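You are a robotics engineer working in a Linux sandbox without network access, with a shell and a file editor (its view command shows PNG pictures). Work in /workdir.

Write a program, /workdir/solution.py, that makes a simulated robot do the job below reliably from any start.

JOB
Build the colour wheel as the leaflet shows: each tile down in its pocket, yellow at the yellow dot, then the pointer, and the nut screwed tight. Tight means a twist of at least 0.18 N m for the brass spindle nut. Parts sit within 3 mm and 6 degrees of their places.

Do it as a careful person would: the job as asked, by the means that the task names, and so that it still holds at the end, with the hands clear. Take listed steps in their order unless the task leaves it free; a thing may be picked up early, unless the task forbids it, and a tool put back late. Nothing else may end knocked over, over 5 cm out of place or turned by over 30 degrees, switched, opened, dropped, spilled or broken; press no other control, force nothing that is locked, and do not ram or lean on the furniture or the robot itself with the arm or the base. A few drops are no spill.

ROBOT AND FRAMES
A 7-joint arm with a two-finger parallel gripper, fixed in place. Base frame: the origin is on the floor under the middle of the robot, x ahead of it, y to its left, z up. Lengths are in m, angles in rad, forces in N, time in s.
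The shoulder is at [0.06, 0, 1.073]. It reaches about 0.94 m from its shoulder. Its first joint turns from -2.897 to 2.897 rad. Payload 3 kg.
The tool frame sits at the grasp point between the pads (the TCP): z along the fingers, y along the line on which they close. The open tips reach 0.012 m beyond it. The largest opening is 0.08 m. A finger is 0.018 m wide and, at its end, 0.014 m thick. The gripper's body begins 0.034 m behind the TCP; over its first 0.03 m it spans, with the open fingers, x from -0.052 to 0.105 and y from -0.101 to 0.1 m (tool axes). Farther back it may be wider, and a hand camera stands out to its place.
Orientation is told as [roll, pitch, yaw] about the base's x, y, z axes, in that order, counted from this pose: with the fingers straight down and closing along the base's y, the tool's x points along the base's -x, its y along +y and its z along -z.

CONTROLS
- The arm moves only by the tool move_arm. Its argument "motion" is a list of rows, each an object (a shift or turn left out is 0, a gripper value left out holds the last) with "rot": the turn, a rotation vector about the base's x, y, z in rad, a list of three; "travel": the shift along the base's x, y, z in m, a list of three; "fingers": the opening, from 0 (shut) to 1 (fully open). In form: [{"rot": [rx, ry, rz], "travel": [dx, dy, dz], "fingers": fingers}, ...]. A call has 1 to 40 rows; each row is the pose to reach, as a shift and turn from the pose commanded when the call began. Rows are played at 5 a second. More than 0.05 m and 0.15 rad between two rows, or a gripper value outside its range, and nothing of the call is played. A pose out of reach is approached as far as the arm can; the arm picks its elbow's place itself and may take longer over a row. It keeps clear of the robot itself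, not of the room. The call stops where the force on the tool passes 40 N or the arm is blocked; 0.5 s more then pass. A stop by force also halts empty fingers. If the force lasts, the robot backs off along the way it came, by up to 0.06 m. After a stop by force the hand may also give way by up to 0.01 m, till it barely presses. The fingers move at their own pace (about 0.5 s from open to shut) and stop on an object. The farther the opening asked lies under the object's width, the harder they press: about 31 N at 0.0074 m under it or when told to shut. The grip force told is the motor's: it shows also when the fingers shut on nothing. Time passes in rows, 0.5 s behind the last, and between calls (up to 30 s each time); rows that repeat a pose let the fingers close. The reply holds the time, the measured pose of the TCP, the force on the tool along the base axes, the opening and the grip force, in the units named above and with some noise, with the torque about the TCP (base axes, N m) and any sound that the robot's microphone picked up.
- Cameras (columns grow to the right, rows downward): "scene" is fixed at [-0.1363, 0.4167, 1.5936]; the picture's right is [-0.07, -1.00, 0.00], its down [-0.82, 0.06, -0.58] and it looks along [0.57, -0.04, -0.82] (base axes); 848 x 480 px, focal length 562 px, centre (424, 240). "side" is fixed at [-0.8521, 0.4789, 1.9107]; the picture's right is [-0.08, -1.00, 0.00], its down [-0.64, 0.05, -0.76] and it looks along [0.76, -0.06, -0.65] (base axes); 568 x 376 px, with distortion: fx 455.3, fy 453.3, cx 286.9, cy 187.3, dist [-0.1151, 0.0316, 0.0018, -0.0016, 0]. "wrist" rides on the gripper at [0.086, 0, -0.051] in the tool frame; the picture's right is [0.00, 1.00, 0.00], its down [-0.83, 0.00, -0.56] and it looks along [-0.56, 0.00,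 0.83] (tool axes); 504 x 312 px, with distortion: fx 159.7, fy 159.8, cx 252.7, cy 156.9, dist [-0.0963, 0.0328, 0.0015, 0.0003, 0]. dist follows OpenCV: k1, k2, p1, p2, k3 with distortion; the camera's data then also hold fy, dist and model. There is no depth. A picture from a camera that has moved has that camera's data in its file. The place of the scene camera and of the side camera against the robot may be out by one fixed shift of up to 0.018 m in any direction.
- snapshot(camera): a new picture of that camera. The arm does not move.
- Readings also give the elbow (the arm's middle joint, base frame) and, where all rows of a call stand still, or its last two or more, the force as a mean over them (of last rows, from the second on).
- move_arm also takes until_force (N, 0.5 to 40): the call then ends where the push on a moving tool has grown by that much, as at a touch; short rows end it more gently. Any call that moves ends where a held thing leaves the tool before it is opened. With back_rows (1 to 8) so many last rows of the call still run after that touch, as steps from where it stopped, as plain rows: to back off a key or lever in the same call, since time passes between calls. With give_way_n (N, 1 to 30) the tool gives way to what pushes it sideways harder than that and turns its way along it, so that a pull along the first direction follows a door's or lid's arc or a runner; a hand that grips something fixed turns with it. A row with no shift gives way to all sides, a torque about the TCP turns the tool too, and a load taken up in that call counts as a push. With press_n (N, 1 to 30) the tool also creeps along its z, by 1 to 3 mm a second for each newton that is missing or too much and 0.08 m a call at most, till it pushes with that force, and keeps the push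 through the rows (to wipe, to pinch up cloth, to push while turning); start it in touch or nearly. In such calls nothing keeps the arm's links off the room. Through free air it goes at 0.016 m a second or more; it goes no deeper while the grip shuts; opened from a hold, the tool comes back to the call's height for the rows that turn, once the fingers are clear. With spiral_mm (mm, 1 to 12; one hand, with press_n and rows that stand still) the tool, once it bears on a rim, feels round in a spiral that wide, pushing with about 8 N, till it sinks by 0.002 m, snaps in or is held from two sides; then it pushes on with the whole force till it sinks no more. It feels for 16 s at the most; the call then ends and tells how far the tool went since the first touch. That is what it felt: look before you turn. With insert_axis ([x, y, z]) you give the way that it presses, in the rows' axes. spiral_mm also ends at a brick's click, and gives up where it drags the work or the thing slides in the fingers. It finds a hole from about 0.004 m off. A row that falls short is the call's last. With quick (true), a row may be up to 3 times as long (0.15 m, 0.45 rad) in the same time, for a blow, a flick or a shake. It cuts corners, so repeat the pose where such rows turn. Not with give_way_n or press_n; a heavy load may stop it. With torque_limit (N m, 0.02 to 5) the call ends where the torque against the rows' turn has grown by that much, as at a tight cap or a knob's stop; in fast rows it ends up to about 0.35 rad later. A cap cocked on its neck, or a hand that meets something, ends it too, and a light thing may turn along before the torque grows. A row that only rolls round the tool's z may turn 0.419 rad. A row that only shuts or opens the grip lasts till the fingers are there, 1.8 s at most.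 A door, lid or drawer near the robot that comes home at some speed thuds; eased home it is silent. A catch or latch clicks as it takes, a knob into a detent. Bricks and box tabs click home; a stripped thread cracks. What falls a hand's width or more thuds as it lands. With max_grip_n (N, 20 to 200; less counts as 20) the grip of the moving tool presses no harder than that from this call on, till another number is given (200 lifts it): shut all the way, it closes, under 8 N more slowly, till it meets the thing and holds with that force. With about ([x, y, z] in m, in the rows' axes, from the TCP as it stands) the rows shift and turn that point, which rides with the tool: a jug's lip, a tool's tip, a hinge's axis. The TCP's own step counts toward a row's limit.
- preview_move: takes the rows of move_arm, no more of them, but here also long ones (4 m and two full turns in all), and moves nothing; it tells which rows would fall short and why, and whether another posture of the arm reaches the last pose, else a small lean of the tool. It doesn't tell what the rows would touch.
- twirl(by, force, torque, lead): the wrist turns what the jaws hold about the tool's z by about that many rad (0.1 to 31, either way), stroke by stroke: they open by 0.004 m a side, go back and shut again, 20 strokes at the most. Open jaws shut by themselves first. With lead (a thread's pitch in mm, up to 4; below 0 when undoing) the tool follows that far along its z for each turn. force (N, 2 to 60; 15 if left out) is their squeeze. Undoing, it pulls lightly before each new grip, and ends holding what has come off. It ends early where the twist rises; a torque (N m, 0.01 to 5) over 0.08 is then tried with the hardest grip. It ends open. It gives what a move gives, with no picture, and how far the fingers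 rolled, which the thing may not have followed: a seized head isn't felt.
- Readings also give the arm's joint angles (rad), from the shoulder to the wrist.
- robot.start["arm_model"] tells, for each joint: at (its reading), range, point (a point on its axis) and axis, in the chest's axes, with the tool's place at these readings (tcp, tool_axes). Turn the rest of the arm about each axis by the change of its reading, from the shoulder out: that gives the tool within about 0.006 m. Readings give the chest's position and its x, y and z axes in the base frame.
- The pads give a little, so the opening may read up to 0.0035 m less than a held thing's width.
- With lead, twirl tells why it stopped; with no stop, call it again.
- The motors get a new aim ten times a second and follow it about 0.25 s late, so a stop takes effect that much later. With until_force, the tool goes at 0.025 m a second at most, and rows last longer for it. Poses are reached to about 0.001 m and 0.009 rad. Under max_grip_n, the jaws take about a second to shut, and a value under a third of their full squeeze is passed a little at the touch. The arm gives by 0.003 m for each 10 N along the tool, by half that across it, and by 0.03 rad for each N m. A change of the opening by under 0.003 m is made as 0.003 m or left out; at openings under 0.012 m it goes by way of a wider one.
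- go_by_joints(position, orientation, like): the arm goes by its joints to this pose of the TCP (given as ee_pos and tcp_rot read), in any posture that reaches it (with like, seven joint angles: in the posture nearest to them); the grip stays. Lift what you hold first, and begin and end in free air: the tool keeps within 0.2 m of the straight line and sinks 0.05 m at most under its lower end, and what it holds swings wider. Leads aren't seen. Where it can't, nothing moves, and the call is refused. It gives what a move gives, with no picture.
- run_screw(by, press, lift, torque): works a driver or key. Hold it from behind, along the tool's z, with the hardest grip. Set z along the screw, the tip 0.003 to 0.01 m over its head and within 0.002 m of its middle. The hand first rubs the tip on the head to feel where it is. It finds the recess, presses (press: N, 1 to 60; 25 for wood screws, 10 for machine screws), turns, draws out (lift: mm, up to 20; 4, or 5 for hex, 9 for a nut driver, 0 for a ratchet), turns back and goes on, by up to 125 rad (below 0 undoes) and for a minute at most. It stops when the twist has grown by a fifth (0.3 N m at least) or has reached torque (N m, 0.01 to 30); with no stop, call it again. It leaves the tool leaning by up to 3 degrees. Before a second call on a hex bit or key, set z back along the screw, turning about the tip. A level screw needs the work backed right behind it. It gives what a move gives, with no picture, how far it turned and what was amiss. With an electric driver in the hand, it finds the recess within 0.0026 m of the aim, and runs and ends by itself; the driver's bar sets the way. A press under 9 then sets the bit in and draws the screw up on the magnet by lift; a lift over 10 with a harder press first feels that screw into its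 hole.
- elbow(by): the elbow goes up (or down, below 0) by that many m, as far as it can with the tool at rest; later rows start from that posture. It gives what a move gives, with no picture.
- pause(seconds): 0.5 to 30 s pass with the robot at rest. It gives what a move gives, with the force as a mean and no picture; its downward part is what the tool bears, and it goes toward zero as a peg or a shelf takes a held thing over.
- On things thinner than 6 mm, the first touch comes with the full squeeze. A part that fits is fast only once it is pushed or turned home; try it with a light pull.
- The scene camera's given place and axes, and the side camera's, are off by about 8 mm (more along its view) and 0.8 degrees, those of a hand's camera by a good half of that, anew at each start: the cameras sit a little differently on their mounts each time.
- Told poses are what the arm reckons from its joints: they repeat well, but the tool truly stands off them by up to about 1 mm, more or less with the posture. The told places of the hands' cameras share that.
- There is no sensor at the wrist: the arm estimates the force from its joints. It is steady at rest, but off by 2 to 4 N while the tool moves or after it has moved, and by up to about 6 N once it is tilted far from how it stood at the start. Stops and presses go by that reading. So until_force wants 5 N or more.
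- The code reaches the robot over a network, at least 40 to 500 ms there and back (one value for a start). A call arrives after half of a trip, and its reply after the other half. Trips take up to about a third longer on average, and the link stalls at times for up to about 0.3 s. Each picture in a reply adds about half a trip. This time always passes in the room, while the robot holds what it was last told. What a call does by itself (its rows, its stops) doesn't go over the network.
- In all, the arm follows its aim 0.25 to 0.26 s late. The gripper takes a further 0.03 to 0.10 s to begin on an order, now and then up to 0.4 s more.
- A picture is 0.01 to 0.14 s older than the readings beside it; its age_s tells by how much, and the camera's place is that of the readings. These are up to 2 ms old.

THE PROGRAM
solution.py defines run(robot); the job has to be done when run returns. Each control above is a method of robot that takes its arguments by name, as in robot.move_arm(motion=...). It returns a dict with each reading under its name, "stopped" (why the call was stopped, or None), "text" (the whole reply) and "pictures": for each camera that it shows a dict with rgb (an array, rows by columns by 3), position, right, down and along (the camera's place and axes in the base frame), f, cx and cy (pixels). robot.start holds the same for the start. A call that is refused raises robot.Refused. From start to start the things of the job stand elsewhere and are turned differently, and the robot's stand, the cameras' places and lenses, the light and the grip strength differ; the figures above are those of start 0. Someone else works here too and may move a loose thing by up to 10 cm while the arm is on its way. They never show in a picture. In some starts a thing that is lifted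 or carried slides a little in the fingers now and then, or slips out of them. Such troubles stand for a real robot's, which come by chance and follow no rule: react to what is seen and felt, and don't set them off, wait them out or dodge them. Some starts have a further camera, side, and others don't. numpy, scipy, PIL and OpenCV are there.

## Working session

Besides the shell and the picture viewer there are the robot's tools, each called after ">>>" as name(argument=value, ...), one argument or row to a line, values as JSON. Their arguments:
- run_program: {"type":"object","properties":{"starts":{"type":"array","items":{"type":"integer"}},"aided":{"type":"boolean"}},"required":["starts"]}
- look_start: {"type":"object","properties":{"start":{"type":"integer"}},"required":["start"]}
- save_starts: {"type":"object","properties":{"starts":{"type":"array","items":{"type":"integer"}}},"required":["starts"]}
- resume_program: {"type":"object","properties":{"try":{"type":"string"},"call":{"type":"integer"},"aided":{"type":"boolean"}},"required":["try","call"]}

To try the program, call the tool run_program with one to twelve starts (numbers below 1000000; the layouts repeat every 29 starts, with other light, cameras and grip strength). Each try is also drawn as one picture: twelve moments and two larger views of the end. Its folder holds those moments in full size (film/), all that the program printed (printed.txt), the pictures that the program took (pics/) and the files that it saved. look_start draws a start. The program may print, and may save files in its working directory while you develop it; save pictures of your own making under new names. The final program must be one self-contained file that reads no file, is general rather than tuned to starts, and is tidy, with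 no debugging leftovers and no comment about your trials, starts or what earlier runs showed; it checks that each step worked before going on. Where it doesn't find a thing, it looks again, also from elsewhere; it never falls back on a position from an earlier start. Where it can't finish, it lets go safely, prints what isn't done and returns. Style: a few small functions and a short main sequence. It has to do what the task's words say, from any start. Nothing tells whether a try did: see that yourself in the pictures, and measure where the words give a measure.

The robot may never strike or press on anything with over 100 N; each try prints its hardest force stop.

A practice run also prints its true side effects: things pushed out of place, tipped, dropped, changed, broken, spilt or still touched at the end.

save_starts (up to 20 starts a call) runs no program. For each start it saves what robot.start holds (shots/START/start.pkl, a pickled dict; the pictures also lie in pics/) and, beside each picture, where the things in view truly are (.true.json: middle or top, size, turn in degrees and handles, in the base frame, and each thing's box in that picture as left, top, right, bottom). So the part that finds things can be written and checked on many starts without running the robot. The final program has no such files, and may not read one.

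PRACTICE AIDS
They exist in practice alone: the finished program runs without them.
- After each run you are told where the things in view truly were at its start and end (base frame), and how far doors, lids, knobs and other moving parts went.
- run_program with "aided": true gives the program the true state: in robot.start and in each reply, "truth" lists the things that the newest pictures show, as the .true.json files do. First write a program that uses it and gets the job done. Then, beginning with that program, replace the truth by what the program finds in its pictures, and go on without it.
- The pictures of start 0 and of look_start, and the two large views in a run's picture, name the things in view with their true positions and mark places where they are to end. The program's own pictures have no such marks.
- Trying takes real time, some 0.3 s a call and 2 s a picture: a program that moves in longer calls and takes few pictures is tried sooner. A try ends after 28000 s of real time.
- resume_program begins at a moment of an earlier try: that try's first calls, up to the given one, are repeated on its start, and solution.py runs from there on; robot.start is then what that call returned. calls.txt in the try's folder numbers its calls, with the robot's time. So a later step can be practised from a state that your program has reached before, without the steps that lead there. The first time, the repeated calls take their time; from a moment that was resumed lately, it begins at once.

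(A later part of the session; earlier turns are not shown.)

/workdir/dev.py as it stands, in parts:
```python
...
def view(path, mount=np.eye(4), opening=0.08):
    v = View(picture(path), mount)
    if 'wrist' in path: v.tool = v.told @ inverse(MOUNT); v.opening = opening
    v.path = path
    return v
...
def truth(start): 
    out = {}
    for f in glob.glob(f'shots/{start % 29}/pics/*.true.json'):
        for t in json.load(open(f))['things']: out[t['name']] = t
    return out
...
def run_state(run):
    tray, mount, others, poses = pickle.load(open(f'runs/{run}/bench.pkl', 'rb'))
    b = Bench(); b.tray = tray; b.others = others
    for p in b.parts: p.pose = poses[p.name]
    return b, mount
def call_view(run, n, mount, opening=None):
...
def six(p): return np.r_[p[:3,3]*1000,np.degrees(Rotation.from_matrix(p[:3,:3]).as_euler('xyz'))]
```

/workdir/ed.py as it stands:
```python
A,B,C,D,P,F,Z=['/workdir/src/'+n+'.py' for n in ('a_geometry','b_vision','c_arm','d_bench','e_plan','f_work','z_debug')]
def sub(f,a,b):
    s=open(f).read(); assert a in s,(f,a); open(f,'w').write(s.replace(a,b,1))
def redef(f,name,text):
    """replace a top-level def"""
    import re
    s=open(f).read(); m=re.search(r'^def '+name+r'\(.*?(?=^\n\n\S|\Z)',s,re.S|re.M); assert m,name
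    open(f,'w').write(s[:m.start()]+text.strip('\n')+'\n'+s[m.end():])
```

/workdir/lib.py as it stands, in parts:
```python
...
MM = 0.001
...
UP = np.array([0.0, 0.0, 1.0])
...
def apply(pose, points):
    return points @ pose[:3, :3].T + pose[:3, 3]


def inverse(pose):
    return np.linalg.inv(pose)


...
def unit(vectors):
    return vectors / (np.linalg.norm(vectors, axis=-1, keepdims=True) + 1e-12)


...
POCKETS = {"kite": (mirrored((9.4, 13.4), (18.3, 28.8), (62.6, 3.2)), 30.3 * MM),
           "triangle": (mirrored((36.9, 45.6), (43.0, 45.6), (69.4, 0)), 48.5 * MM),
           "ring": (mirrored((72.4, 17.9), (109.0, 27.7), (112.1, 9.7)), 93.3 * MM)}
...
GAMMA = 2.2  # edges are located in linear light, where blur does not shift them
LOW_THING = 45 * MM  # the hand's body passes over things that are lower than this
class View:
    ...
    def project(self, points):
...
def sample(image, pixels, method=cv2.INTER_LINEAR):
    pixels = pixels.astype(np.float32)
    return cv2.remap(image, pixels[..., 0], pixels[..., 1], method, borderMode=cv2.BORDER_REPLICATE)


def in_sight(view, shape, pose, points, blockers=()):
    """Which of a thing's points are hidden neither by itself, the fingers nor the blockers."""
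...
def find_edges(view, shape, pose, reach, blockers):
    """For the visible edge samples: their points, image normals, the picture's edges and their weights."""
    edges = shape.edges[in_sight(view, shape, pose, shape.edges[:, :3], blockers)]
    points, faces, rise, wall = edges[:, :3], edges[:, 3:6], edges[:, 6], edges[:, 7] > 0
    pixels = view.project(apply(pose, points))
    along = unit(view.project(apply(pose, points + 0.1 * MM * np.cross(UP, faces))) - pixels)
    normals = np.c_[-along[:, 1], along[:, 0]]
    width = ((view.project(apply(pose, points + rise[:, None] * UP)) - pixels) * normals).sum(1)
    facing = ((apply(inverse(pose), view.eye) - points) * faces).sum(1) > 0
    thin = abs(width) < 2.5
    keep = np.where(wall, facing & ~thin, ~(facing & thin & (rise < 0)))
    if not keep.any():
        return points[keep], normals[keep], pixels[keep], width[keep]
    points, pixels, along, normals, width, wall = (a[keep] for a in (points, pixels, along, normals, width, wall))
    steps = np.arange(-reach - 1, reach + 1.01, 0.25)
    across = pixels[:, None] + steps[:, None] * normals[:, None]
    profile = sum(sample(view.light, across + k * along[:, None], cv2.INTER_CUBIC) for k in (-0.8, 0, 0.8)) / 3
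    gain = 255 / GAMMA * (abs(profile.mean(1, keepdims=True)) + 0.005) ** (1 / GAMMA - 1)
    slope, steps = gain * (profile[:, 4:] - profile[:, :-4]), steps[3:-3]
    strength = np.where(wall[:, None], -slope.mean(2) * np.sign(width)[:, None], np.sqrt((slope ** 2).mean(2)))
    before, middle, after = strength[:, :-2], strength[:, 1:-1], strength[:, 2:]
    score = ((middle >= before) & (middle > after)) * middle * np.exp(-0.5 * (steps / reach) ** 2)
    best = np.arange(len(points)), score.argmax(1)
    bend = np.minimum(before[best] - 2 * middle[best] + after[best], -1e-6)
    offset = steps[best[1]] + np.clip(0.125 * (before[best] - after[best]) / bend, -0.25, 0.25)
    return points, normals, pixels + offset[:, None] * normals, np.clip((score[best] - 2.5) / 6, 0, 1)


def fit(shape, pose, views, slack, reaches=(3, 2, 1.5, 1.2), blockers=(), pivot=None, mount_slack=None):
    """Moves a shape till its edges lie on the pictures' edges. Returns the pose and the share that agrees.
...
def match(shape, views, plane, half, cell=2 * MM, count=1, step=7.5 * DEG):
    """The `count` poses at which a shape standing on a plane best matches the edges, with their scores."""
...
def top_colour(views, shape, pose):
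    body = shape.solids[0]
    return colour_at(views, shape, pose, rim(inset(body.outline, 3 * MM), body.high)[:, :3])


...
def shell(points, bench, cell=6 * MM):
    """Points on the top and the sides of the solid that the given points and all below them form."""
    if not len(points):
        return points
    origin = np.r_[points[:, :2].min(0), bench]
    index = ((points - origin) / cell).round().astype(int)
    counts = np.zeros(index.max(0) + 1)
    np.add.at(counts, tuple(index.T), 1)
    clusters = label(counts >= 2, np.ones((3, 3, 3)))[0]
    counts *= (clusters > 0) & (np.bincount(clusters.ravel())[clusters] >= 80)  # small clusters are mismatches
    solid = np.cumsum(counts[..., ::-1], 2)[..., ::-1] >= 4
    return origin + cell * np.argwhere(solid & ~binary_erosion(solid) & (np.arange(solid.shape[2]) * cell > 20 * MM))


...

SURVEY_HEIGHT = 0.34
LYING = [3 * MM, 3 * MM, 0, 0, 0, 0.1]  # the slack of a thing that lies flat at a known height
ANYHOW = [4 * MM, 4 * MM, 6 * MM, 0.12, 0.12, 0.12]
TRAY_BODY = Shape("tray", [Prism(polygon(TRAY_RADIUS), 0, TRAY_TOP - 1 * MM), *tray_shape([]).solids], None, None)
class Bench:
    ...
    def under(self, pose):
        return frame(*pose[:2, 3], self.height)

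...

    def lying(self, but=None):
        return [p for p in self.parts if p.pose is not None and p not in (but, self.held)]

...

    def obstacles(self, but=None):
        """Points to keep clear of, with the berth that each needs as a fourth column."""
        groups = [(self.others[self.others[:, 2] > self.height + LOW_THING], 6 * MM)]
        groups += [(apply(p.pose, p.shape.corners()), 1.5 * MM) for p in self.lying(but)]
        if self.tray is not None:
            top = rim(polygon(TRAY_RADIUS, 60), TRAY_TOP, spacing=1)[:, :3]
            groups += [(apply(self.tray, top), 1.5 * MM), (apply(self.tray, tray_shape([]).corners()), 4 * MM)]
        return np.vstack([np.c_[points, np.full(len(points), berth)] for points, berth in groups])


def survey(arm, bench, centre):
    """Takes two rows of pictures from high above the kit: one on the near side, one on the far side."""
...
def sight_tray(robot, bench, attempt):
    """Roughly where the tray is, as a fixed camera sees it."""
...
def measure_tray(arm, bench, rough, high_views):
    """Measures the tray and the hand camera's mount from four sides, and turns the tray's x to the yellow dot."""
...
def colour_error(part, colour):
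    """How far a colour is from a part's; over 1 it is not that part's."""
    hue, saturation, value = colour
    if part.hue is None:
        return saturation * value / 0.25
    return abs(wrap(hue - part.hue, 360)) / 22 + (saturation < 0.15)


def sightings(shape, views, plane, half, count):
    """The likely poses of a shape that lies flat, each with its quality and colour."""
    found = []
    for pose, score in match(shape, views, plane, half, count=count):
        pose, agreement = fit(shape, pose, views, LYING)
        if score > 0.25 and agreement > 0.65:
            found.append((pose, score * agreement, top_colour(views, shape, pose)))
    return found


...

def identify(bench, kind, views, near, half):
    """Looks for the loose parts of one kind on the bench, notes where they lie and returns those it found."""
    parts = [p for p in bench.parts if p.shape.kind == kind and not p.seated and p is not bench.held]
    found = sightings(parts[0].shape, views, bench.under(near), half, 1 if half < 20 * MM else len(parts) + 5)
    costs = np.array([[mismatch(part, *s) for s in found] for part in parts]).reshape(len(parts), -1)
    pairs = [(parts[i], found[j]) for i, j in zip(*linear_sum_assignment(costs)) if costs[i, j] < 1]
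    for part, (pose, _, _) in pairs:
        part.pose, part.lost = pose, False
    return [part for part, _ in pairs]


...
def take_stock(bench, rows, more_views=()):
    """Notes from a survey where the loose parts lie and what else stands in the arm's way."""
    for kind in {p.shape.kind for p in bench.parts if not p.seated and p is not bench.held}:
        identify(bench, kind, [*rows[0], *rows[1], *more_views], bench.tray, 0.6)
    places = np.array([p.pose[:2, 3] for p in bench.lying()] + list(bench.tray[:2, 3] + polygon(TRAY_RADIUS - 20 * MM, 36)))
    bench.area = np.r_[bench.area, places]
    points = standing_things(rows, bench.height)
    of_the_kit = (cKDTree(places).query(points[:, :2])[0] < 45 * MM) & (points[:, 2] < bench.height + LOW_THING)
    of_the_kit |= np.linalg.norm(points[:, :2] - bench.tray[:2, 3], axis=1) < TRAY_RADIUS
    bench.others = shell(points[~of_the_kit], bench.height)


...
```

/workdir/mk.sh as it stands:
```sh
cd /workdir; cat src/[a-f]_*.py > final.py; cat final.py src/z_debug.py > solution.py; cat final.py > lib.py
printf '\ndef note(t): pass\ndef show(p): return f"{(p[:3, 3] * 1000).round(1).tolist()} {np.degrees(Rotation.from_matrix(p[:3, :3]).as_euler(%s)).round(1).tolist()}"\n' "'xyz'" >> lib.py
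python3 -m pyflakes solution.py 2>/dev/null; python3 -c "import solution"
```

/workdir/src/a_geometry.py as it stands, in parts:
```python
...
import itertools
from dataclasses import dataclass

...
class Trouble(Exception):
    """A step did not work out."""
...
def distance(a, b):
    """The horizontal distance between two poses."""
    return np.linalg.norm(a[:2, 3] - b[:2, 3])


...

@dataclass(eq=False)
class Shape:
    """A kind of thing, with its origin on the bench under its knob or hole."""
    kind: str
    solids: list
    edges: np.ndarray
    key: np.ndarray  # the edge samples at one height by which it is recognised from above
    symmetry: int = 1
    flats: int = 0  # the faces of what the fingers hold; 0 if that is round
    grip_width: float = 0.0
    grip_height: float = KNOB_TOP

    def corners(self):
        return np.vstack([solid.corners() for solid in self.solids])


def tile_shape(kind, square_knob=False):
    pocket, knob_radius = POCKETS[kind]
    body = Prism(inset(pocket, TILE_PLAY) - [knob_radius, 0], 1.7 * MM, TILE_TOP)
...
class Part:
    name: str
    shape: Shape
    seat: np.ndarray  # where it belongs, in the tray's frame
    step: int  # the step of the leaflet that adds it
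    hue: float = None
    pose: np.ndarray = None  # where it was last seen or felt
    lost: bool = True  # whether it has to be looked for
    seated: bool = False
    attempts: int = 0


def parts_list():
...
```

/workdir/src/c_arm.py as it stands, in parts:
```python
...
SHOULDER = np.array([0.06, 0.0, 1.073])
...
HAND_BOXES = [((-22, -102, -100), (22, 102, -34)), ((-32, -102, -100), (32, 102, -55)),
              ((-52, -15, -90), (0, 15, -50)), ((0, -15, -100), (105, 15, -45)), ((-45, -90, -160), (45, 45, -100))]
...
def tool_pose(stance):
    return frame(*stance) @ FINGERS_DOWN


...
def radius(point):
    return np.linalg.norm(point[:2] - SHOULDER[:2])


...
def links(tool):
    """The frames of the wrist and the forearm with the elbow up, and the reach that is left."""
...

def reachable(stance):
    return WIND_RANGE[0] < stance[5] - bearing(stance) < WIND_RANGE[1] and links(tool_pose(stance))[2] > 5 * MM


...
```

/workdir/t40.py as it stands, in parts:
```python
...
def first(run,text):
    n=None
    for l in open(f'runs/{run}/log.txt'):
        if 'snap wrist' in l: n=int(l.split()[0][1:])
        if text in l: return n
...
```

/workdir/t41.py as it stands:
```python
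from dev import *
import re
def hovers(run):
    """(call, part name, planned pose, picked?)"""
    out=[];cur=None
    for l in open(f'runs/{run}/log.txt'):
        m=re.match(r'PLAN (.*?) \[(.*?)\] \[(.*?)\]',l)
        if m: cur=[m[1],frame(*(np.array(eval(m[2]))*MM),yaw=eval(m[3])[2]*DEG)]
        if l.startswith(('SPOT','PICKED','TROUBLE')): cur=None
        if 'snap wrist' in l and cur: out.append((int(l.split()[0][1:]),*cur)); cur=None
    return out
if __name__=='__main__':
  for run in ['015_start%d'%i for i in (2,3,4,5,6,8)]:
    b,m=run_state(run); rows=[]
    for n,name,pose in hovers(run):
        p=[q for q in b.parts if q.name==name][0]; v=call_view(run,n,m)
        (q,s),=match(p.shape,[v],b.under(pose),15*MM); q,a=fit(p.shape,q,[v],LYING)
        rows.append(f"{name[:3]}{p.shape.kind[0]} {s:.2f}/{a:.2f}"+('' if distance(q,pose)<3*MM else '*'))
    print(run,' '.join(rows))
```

View /workdir/v/a.png

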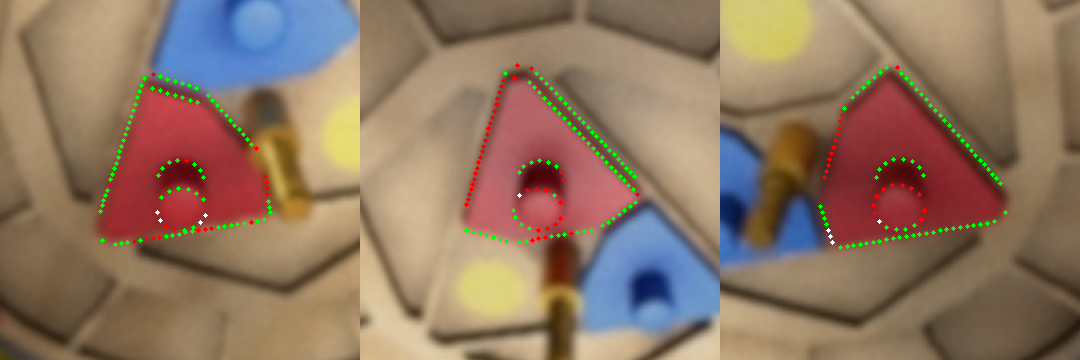

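```bash
cd /workdir; cat > t44.py <<'E'
from dev import *
import lib, re
from t41 import hovers
old=lib.find_edges
def make(k,T,pad):
  def find_edges(view, shape, pose, reach, blockers):
    edges = shape.edges[in_sight(view, shape, pose, shape.edges[:, :3], blockers)]
    points, faces, rise, wall = edges[:, :3], edges[:, 3:6], edges[:, 6], edges[:, 7] > 0
    pixels = view.project(apply(pose, points))
    along = unit(view.project(apply(pose, points + 0.1 * MM * np.cross(UP, faces))) - pixels)
    normals = np.c_[-along[:, 1], along[:, 0]]
    width = ((view.project(apply(pose, points + rise[:, None] * UP)) - pixels) * normals).sum(1)
    facing = ((apply(inverse(pose), view.eye) - points) * faces).sum(1) > 0
    thin = abs(width) < np.where(wall,2.5,T)
    keep = np.where(wall, facing & ~thin, ~(facing & thin & (rise < 0)))
    if not keep.any():
        return points[keep], normals[keep], pixels[keep], width[keep]
    beyond = np.c_[width + pad * np.sign(width), -pad * np.sign(width)]
    top, ground = sample(view.light, pixels[:, None] + beyond[..., None] * normals[:, None]).transpose(1, 0, 2)
    share = np.clip((1-k) * (top * (top - ground)).sum(1) / (((top - ground) ** 2).sum(1) + 1e-4), 0, 1)
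    points = points + np.outer(facing * thin * share * rise, UP)
    pixels = view.project(apply(pose, points))
    points, pixels, along, normals, width, wall = (a[keep] for a in (points, pixels, along, normals, width, wall))
    steps = np.arange(-reach - 1, reach + 1.01, 0.25)
    across = pixels[:, None] + steps[:, None] * normals[:, None]
    profile = sum(sample(view.light, across + k * along[:, None], cv2.INTER_CUBIC) for k in (-0.8, 0, 0.8)) / 3
    gain = 255 / GAMMA * (abs(profile.mean(1, keepdims=True)) + 0.005) ** (1 / GAMMA - 1)
    slope, steps = gain * (profile[:, 4:] - profile[:, :-4]), steps[3:-3]
    strength = np.where(wall[:, None], -slope.mean(2) * np.sign(width)[:, None], np.sqrt((slope ** 2).mean(2)))
    before, middle, after = strength[:, :-2], strength[:, 1:-1], strength[:, 2:]
    score = ((middle >= before) & (middle > after)) * middle * np.exp(-0.5 * (steps / reach) ** 2)
    best = np.arange(len(points)), score.argmax(1)
    bend = np.minimum(before[best] - 2 * middle[best] + after[best], -1e-6)
    offset = steps[best[1]] + np.clip(0.125 * (before[best] - after[best]) / bend, -0.25, 0.25)
    return points, normals, pixels + offset[:, None] * normals, np.clip((score[best] - 2.5) / 6, 0, 1)
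  return find_edges
data=[]
for run in ['015_start%d'%i for i in (2,3,4,5,6,8)]+['012_start22','012_start17']:
    b,m=run_state(run); T=truth(int(run.split('start')[1]))
    for n,name,pose in hovers(run):
        p=[q for q in b.parts if q.name==name][0]; v=call_view(run,n,m)
        (q,s),=match(p.shape,[v],b.under(pose),15*MM)
        if s>0.4 and p.shape.kind in POCKETS: data.append((run,p,v,q,pose))
for label_,f in [('old',old)]+[((k,T,pad),make(k,T,pad)) for k,T,pad in ((0.25,2.5,2),(0.25,3.2,2),(0.25,4,2),(0.4,3.2,2),(0.1,3.2,2))]:
    lib.find_edges=f; res={}
    for run,p,v,q,pose in data:
        r,a=fit(p.shape,q,[v],LYING); d=six(inverse(pose)@r)
        res.setdefault(run,[]).append((a,np.hypot(*d[:2]),abs(d[5])))
    print(label_,' | '.join(f"{np.min(np.array(x)[:,0]):.2f} {np.mean(np.array(x)[:,0]):.2f} {np.median(np.array(x)[:,1]):.2f} {np.median(np.array(x)[:,2]):.2f}" for x in res.values()))
E
python3 t44.py
```

```text
old 0.70 0.89 0.77 0.34 | 0.65 0.89 0.53 0.25 | 0.80 0.90 0.96 0.20 | 0.83 0.91 0.37 0.30 | 0.84 0.91 0.39 0.21 | 0.43 0.61 1.46 0.61 | 0.76 0.90 0.69 0.27 | 0.72 0.87 0.50 0.21
(0.25, 2.5, 2) 0.76 0.90 0.80 0.26 | 0.72 0.88 0.58 0.23 | 0.80 0.90 0.96 0.17 | 0.77 0.90 0.38 0.24 | 0.84 0.91 0.39 0.21 | 0.65 0.74 0.98 0.11 | 0.76 0.90 0.69 0.27 | 0.72 0.89 0.58 0.25
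(0.25, 3.2, 2) 0.81 0.90 0.82 0.27 | 0.72 0.88 0.58 0.34 | 0.80 0.89 0.98 0.17 | 0.77 0.89 0.41 0.29 | 0.84 0.91 0.43 0.24 | 0.65 0.74 0.98 0.22 | 0.76 0.90 0.69 0.25 | 0.72 0.89 0.58 0.22
(0.25, 4, 2) 0.69 0.88 0.85 0.27 | 0.69 0.86 0.58 0.35 | 0.76 0.87 0.98 0.25 | 0.77 0.88 0.42 0.28 | 0.80 0.89 0.43 0.24 | 0.65 0.74 0.98 0.22 | 0.69 0.89 0.72 0.19 | 0.71 0.88 0.58 0.28
(0.4, 3.2, 2) 0.65 0.87 0.83 0.27 | 0.66 0.87 0.58 0.32 | 0.71 0.88 0.98 0.21 | 0.60 0.88 0.38 0.26 | 0.78 0.89 0.43 0.23 | 0.47 0.59 1.36 0.41 | 0.76 0.88 0.69 0.18 | 0.59 0.87 0.59 0.24
(0.1, 3.2, 2) 0.81 0.91 0.79 0.25 | 0.72 0.88 0.58 0.29 | 0.80 0.90 0.98 0.19 | 0.78 0.90 0.38 0.25 | 0.84 0.91 0.39 0.24 | 0.77 0.87 0.62 0.08 | 0.76 0.90 0.69 0.27 | 0.72 0.89 0.59 0.24
```

```bash
cd /workdir; python3 - <<'E'
from ed import *
sub(B,'''    thin = abs(width) < 2.5
    keep = np.where(wall, facing & ~thin, ~(facing & thin & (rise < 0)))
    if not keep.any():
        return points[keep], normals[keep], pixels[keep], width[keep]
    points, pixels, along, normals, width, wall = (a[keep] for a in (points, pixels, along, normals, width, wall))
''','''    thin = facing & (abs(width) < np.where(wall, 2.5, 3))
    keep = np.where(wall, facing & ~thin, ~(thin & (rise < 0)))
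    if not keep.any():
        return points[keep], normals[keep], pixels[keep], width[keep]
    # The two edges of a thin dark side blur into one, which lies nearer to the one with more contrast.
    beyond = np.c_[width + 2 * np.sign(width), -2 * np.sign(width)]
    top, ground = sample(view.light, pixels[:, None] + beyond[..., None] * normals[:, None]).transpose(1, 0, 2)
    share = np.clip((top * (top - ground)).sum(1) / (((top - ground) ** 2).sum(1) + 1e-4), 0, 1)
    points = points + np.outer(thin * share * rise, UP)
    points, along, normals, width, wall = (a[keep] for a in (points, along, normals, width, wall))
    pixels = view.project(apply(pose, points))
''')
E
sh mk.sh; sed -i 's/^for label_,f in .*/for label_,f in [("new",old)]:/' t44.py; python3 t44.py; cat t22.py; cat t20.py | head -40
```

```text
new 0.81 0.91 0.78 0.25 | 0.72 0.88 0.58 0.27 | 0.80 0.90 0.96 0.19 | 0.80 0.91 0.38 0.29 | 0.84 0.91 0.39 0.24 | 0.77 0.89 0.64 0.11 | 0.76 0.90 0.69 0.27 | 0.72 0.89 0.59 0.24
from t20 import *
y,z=np.meshgrid(np.arange(0.21,0.1,-0.01),np.arange(0.02,0.265,0.005)); leaf=np.c_[0.1417+0.579*z.ravel(),y.ravel(),z.ravel()]
x,z=np.meshgrid(np.arange(0.15,0.295,0.005),np.arange(0.02,0.265,0.005)); wall=np.c_[x.ravel(),0*x.ravel()+0.21,z.ravel()]; wall=wall[wall[:,0]>0.1417+0.579*wall[:,2]]
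for st,name in ((0,'blue'),(26,'red'),(1,'blue'),(7,'amber'),(9,'blue'),(11,'amber'),(12,'blue'),(10,'red'),(15,'blue'),(4,'red')):
    b=make(st); p=[p for p in b.parts if p.name==name+' ring tile'][0]
    O=np.c_[apply(b.tray,np.r_[leaf,wall]),np.zeros(len(leaf)+len(wall))]
    kit=np.vstack([apply(q.pose,q.shape.corners()) for q in b.parts if q is not p and q.step>=p.step and (q.step>p.step or radius(q.pose[:,3])>radius(p.pose[:,3]))]+[np.zeros((1,3))])
    res=[]
    for yaw in np.arange(0,360,5)*DEG:
        for pitch in np.arange(-50,51,5)*DEG:
            for sh in (-0.029,0,0.029):
                g=Grasp(yaw,pitch,sh); s=stance_of(p.pose@g.tool(p.shape)); re=links(tool_pose(s))[2]
                if re>0.003 and -1.65<s[5]-bearing(s)<3.3:
                    op=min(0.08,g.opening(p.shape))
                    res.append((leeway(s,O,op).min()*1000,gaps(s,kit,op).min()*1000,re*1000,pitch/DEG,(s[5]-bearing(s))/DEG,sh*1000))
    res=np.array(res); res=res[res[:,1]>1.5]
    print(st,name,(apply(inverse(b.tray),p.pose[:3,3])[:2]*1000).round()); print(res[np.argsort(-res[:,0])[:3]].round())
from dev import *
import lib
F,_=pickle.load(open('frames.pkl','rb')); pts,rel=pickle.load(open('room21.pkl','rb'))
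def make(st):
    b=Bench(); b.tray=frame(F[st][0],F[st][1],0.74,yaw=F[st][2]); T=truth(st)
    for p in b.parts:
        if p.name in T:
            t=T[p.name]; c=p.shape.solids[0].outline; mid=(c.min(0)+c.max(0))/2
            p.pose=frame(*t['centre'][:2],0.74,yaw=np.radians(t['yaw']+90))@frame(-mid[0])
        else: p.pose=b.tray@rel[p.name]
    b.area=np.array([p.pose[:2, 3] for p in b.lying()] + list(b.tray[:2, 3] + polygon(TRAY_RADIUS)))
    b.others=shell(apply(b.tray,pts),b.height); return b
if __name__=='__main__':
  for st in map(int,sys.argv[1:]):
    b=make(st); out=[]; t0=time.time()
    while p:=next_part(b):
        g=direct_grasp(b,p,p.pose)
        if g is None:
            o=pick_options(b,p,p.pose,np.arange(-45,46,7.5)*DEG)
            if not o: out.append(f'{p.name} UNREACHABLE')
            else:
                g=o[0][1]; s=stance_of(p.pose@g.tool(p.shape)); room=leeway(s,b.obstacles(p),g.opening(p.shape)).min()
                b.held=p; b.grip=inverse(g.tool(p.shape,True))
                try: q=free_spot(b,p,b.grip,tool_pose(s)); d=f'{distance(q,p.pose)*100:.0f}cm'
                except Trouble: d='NOSPOT'
                b.held=None
                out.append(f'{p.name[:11]} n={len(o)} c={o[0][0]:.1f} pitch={g.pitch/DEG:.0f} wind={(s[5]-bearing(s))/DEG:.0f} sh={g.shift*1000:.0f} room={room*1000:.0f} reach={links(tool_pose(s))[2]*1000:.0f} {d}')
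        elif g.shift: out.append(f'{p.name[:11]} shift')
        p.pose=b.tray@p.seat; p.seated=True
    print(st,f'{time.time()-t0:.0f}s',' | '.join(out),flush=True)
```

```bash
cd /workdir; time python3 t22.py 2>&1 | tr -d '\n' | sed 's/\]\]/]]\n/g; s/  */ /g'; python3 - <<'E'
from t20 import *
for st in range(29):
    b=make(st); s=apply(inverse(b.tray),SHOULDER)[:2]*1000
    far=sorted([(round(radius(p.pose[:,3])*1000),p.name[:8],(apply(inverse(b.tray),p.pose[:3,3])[:2]*1000).round().astype(int).tolist()) for p in b.parts if p.name in truth(st)])[::-1][:2]
    print(st,s.round().astype(int).tolist(),far)
E
```

```text
0 blue [307. 278.][[ 7. 8. 6. 50. 142. -29.] [ 7. 8. 6. -50. -38. 29.] [ 2. 16. 9. -45. -33. 29.]]
26 red [268. 293.][[ 2. 9. 5. 45. 163. -29.] [ 2. 9. 5. -45. -17. 29.] [ 0. 9. 13. -50. -44. -29.]]
1 blue [194. 256.][[ 16. 22. 4. -50. -58. 0.] [ 16. 22. 4. 50. 122. 0.] [ 15. 23. 8. -50. -44. 29.]]
7 amber [189. 253.][[ 20. 243. 3. -50. -79. -29.] [ 20. 243. 3. 50. 101. 29.] [ 20. 254. 5. 45. 101. 29.]]
9 blue [253. 270.][[ 15. 4. 3. -50. -59. 29.] [ 15. 16. 3. 50. 121. -29.] [ 14. 11. 6. -50. -68. 0.]]
11 amber [211. 283.][[ 23. 217. 6. 50. 134. 0.] [ 23. 217. 6. -50. -46. 0.] [ 20. 234. 4. -45. -46. 0.]]
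12 blue [187. 256.][[ 27. 7. 3. 50. 104. 29.] [ 27. 7. 3. -50. -76. -29.] [ 27. 8. 5. -45. -76. -29.]]
10 red [301. 319.][[ 42. 15. 3. -50. -33. 29.] [ 42. 15. 3. 50. 147. -29.] [ 39. 5. 8. 50. 152. -29.]]
15 blue [200. 267.][[ 28. 2. 6. 50. 130. -29.] [ 28. 2. 6. -50. -50. 29.] [ 27. 13. 10. 50. 122. 0.]]
4 red [268. 338.][[ 55. 5. 3. -50. -23. 29.] [ 55. 5. 3. 50. 157. -29.] [ 47. 5. 5. -45. -18. 29.]]
0 [-525, 45] [(864, 'blue rin', [307, 278]), (719, 'red ring', [101, 398])]
1 [-627, 31] [(851, 'blue rin', [194, 256]), (822, 'red ring', [108, 401])]
2 [-479, 284] [(808, 'orange t', [17, -355]), (766, 'red ring', [286, 285])]
3 [-525, 82] [(829, 'red ring', [260, 348]), (791, 'blue rin', [244, 267])]
4 [-556, 17] [(885, 'red ring', [268, 338]), (745, 'blue rin', [134, 295])]
5 [-456, 145] [(742, 'red ring', [272, 285]), (711, 'orange t', [73, -330])]
6 [-574, 84] [(851, 'blue rin', [242, 322]), (803, 'red ring', [153, 425])]
7 [-585, -44] [(848, 'violet r', [94, 464]), (847, 'blue rin', [177, 325])]
8 [-577, -4] [(820, 'red ring', [135, 404]), (783, 'blue rin', [155, 275])]
9 [-523, -10] [(832, 'red ring', [196, 408]), (826, 'blue rin', [253, 270])]
10 [-525, 32] [(874, 'red ring', [301, 319]), (763, 'blue rin', [201, 265])]
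11 [-610, -3] [(880, 'red ring', [183, 377]), (870, 'amber ri', [211, 283])]
12 [-630, 77] [(860, 'red ring', [170, 394]), (837, 'blue rin', [187, 256])]
13 [-528, -2] [(875, 'red ring', [261, 376]), (781, 'violet r', [124, 429])]
14 [-479, 90] [(746, 'red ring', [238, 298]), (648, 'blue rin', [140, 284])]
15 [-611, 40] [(883, 'red ring', [164, 461]), (843, 'blue rin', [200, 267])]
16 [-577, 83] [(762, 'red ring', [101, 431]), (749, 'blue rin', [153, 253])]
17 [-575, 45] [(781, 'red ring', [163, 302]), (709, 'blue rin', [100, 260])]
18 [-528, 41] [(822, 'red ring', [235, 346]), (753, 'violet r', [116, 433])]
19 [-477, 83] [(751, 'red ring', [249, 280]), (663, 'orange t', [16, -359])]
20 [-576, -5] [(805, 'red ring', [110, 415]), (736, 'blue rin', [100, 287])]
21 [-661, 36] [(880, 'red ring', [178, 300]), (825, 'violet r', [73, 412])]
22 [-474, -2] [(802, 'red ring', [237, 368]), (673, 'blue rin', [117, 319])]
23 [-576, 140] [(855, 'red ring', [256, 341]), (769, 'orange t', [37, -323])]
24 [-572, -4] [(836, 'blue rin', [210, 292]), (777, 'red ring', [111, 368])]
25 [-579, 39] [(825, 'red ring', [162, 401]), (813, 'blue rin', [187, 310])]
26 [-560, -21] [(885, 'red ring', [268, 293]), (780, 'blue rin', [137, 327])]
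27 [-528, -7] [(825, 'violet r', [164, 444]), (779, 'blue rin', [165, 351])]
28 [-575, 76] [(815, 'blue rin', [210, 293]), (800, 'red ring', [162, 385])]
real	0m46.388s
user	0m47.437s
sys	0m0.116s
```

```bash
cd /workdir; grep -h PICKED runs/01[1-5]*/log.txt | grep -v " 0.0\] 0 " | cut -c1-80; python3 - <<'E'
from ed import *
# ---- geometry
sub(A,'from dataclasses import dataclass','from dataclasses import dataclass, field')
sub(A,'''    attempts: int = 0
''','''    attempts: int = 0
    tried: list = field(default_factory=list)  # the yaws of the grasps that were tried on it
''')
# ---- arm
sub(C,'''def reachable(stance):''','''def lowest(stance):
    """The height of the lowest corner of the hand's body."""
    corners = np.array([corner for box in HAND_BOXES for corner in itertools.product(*zip(*box))]) * MM
    return apply(tool_pose(stance), corners)[:, 2].min()


def reachable(stance):''')
sub(C,'links(tool_pose(stance))[2] > 5 * MM','links(tool_pose(stance))[2] > 4 * MM')
# ---- bench
sub(D,'''    def obstacles(self, but=None):
        """Points to keep clear of, with the berth that each needs as a fourth column."""
        groups = [(self.others[self.others[:, 2] > self.height + LOW_THING], 6 * MM)]
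''','''    def obstacles(self, but=None, berth=BERTH):
        """Points to keep clear of, with the berth that each needs as a fourth column."""
        groups = [(self.others[self.others[:, 2] > self.height + LOW_THING], berth)]
''')
sub(D,'np.full(len(points), berth)] for points, berth in groups','np.full(len(points), room)] for points, room in groups')
sub(D,'''SURVEY_HEIGHT = 0.34
''','''SURVEY_HEIGHT = 0.34
BERTH = 6 * MM  # the room that the hand leaves to things that are not of the kit
''')
sub(D,'''    def lying(self, but=None):''','''    def loose(self):
        return [p for p in self.parts if not p.seated and p is not self.held]

    def lying(self, but=None):''')
redef(D,'sightings','''
@dataclass
class Sighting:
    kind: str
    pose: np.ndarray
    quality: float
    colour: np.ndarray


def sightings(shape, views, plane, half, count):
    """The likely places of a shape that lies flat."""
    found = []
    for pose, score in match(shape, views, plane, half, count=count):
        pose, agreement = fit(shape, pose, views, LYING)
        if score > 0.25 and agreement > 0.62:
            found.append(Sighting(shape.kind, pose, score * agreement, top_colour(views, shape, pose)))
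    return found
''')
redef(D,'mismatch','''
def mismatch(part, seen):
    """How badly a sighting suits a part; at 1 it is not that part."""
    elsewhere = part.pose is None or distance(seen.pose, part.pose) > 15 * MM
    return min(1, (seen.kind != part.shape.kind) + colour_error(part, seen.colour)
               + 0.2 * elsewhere + 0.3 * (1 - seen.quality))
''')
redef(D,'identify','''
def identify(bench, views, near, half):
    """Looks for the loose parts on a square of the bench, notes where they lie and returns those it found."""
    parts, found = bench.loose(), []
    for _, (first, *rest) in itertools.groupby(parts, lambda p: p.shape.kind):
        found += sightings(first.shape, views, bench.under(near), half, 1 if half < 20 * MM else len(rest) + 7)
    found = [s for s in found if all(s.quality >= o.quality or distance(s.pose, o.pose) > 25 * MM for o in found)]
    costs = np.array([[mismatch(part, seen) for seen in found] for part in parts]).reshape(len(parts), -1)
    pairs = [(parts[i], found[j]) for i, j in zip(*linear_sum_assignment(costs)) if costs[i, j] < 1]
    for part, seen in pairs:
        part.pose, part.lost = seen.pose, False
    return [part for part, _ in pairs]
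''')
sub(D,'''    for kind in {p.shape.kind for p in bench.parts if not p.seated and p is not bench.held}:
        identify(bench, kind, [*rows[0], *rows[1], *more_views], bench.tray, 0.6)
''','''    identify(bench, [*rows[0], *rows[1], *more_views], bench.tray, 0.6)
''')
redef(D,'explore','''
def explore(arm, bench):
    """Finds the tray, the parts, and what else stands on the bench."""
    for attempt in range(4):
        try:
            rough = sight_tray(arm.robot, bench, attempt)
            rows = survey(arm, bench, rough[:, 3])
            return take_stock(bench, rows, measure_tray(arm, bench, rough, rows[0] + rows[1]))
        except Trouble as trouble:
            print(f"{trouble}; looking again")
    raise Trouble("the tray was not found")
''')
E
```

```text
PICKED blue kite tile Grasp(yaw=np.float64(3.3161255787892263), pitch=0, shift=0
PICKED yellow kite tile Grasp(yaw=np.float64(0.0), pitch=0, shift=0) w=0.0128
PICKED red kite tile Grasp(yaw=np.float64(3.141592653589793), pitch=0, shift=0) 
PICKED violet triangle tile Grasp(yaw=np.float64(5.410520681182422), pitch=0, sh
PICKED green triangle tile Grasp(yaw=np.float64(1.2217304763960306), pitch=np.fl
PICKED orange triangle tile Grasp(yaw=np.float64(1.0471975511965976), pitch=np.f
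PICKED green triangle tile Grasp(yaw=np.float64(5.934119456780721), pitch=0, shi
PICKED orange ring tile Grasp(yaw=np.float64(0.6981317007977318), pitch=0, shift
PICKED yellow ring tile Grasp(yaw=np.float64(5.934119456780721), pitch=0, shift=
PICKED green ring tile Grasp(yaw=np.float64(2.9670597283903604), pitch=np.float6
PICKED violet ring tile Grasp(yaw=np.float64(3.141592653589793), pitch=0, shift=
PICKED blue ring tile Grasp(yaw=np.float64(5.934119456780721), pitch=0, shift=0.
PICKED red ring tile Grasp(yaw=np.float64(3.490658503988659), pitch=0, shift=0) 
PICKED indigo ring tile Grasp(yaw=np.float64(0.0), pitch=0, shift=0) w=0.0112
PICKED magenta ring tile Grasp(yaw=np.float64(0.0), pitch=np.float64(-0.52359877
PICKED blue kite tile Grasp(yaw=np.float64(0.0), pitch=0, shift=0) w=0.0126
PICKED yellow kite tile Grasp(yaw=np.float64(0.0), pitch=0, shift=0) w=0.0127
PICKED red kite tile Grasp(yaw=np.float64(2.792526803190927), pitch=0, shift=0) 
PICKED green triangle tile Grasp(yaw=np.float64(6.1086523819801535), pitch=0, sh
PICKED violet triangle tile Grasp(yaw=np.float64(3.141592653589793), pitch=0, sh
PICKED orange triangle tile Grasp(yaw=np.float64(0.17453292519943295), pitch=0, 
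PICKED orange ring tile Grasp(yaw=np.float64(0.6981317007977318), pitch=0, shift
PICKED yellow ring tile Grasp(yaw=np.float64(5.934119456780721), pitch=0, shift=
PICKED green ring tile Grasp(yaw=np.float64(5.759586531581287), pitch=0, shift=0
PICKED violet ring tile Grasp(yaw=np.float64(3.141592653589793), pitch=0, shift=
PICKED blue ring tile Grasp(yaw=np.float64(3.490658503988659), pitch=0, shift=0)
PICKED red ring tile Grasp(yaw=np.float64(3.6651914291880923), pitch=0, shift=-0
PICKED indigo ring tile Grasp(yaw=np.float64(3.141592653589793), pitch=0, shift=
PICKED magenta ring tile Grasp(yaw=np.float64(3.141592653589793), pitch=0, shift
PICKED pointer [30.0, 0.0] 0.025 w=0.0213
PICKED red ring tile [210.0, 0.0] -0.025 w=0.013
PICKED amber ring tile [0.0, 0.0] -0.025 w=0.0114
PICKED orange triangle tile [10.0, 0.0] 0.025 w=0.0132
PICKED magenta ring tile [180.0, 0.0] -0.025 w=0.0114
PICKED red ring tile [120.0, 22.0] 0 w=0.0129
PICKED red ring tile [50.0, -45.0] 0 w=0.0126
PICKED red ring tile [20.0, 0.0] 0.025 w=0.013
PICKED blue ring tile [90.0, -45.0] 0 w=0.0122
```

```bash
cd /workdir; grep -B4 -E "PICKED .* -45.0\]" runs/015*/log.txt | sed -e 's/ q=\[[^]]*\]//; s/runs.015_//' | cut -c1-190
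```

```text
start4/log.txt-#297 move_arm 1  t=488.4 p=[0.8829, 0.3077, 0.809] r=[0.0, -0.786, -0.178] F=[-1.2, -2.0, -0.1] w=0.037  
start4/log.txt-#298 move_arm 2 {'until_force': 8} t=490.6 p=[0.8834, 0.3076, 0.772] r=[0.0, -0.775, -0.176] F=[0.4, -1.1, 4.2] w=0.037  
start4/log.txt-#299 move_arm 1  t=491.6 p=[0.8835, 0.3078, 0.7717] r=[0.0, -0.771, -0.173] F=[0.2, -1.1, 4.2] w=0.0126  
start4/log.txt-#300 move_arm 3  t=492.8 p=[0.8828, 0.3076, 0.8277] r=[-0.005, -0.78, -0.173] F=[-1.7, 0.4, -1.2] w=0.0126  
start4/log.txt:PICKED red ring tile [50.0, -45.0] 0 w=0.0126
--
start6/log.txt-#249 move_arm 1  t=473.8 p=[0.4748, 0.737, 0.8095] r=[0.0, -0.787, 0.248] F=[-0.3, -2.6, -0.4] w=0.037  
start6/log.txt-#250 move_arm 2 {'until_force': 8} t=476.3 p=[0.4748, 0.737, 0.7717] r=[0.0, -0.775, 0.25] F=[-0.3, -2.9, 3.3] w=0.037  
start6/log.txt-#251 move_arm 1  t=477.5 p=[0.475, 0.7369, 0.7713] r=[0.0, -0.77, 0.243] F=[0.8, -3.2, 2.3] w=0.0122  
start6/log.txt-#252 move_arm 4  t=479.2 p=[0.4745, 0.7372, 0.8292] r=[0.002, -0.78, 0.239] F=[-0.2, -3.0, -1.8] w=0.0122  
start6/log.txt:PICKED blue ring tile [90.0, -45.0] 0 w=0.0122
```

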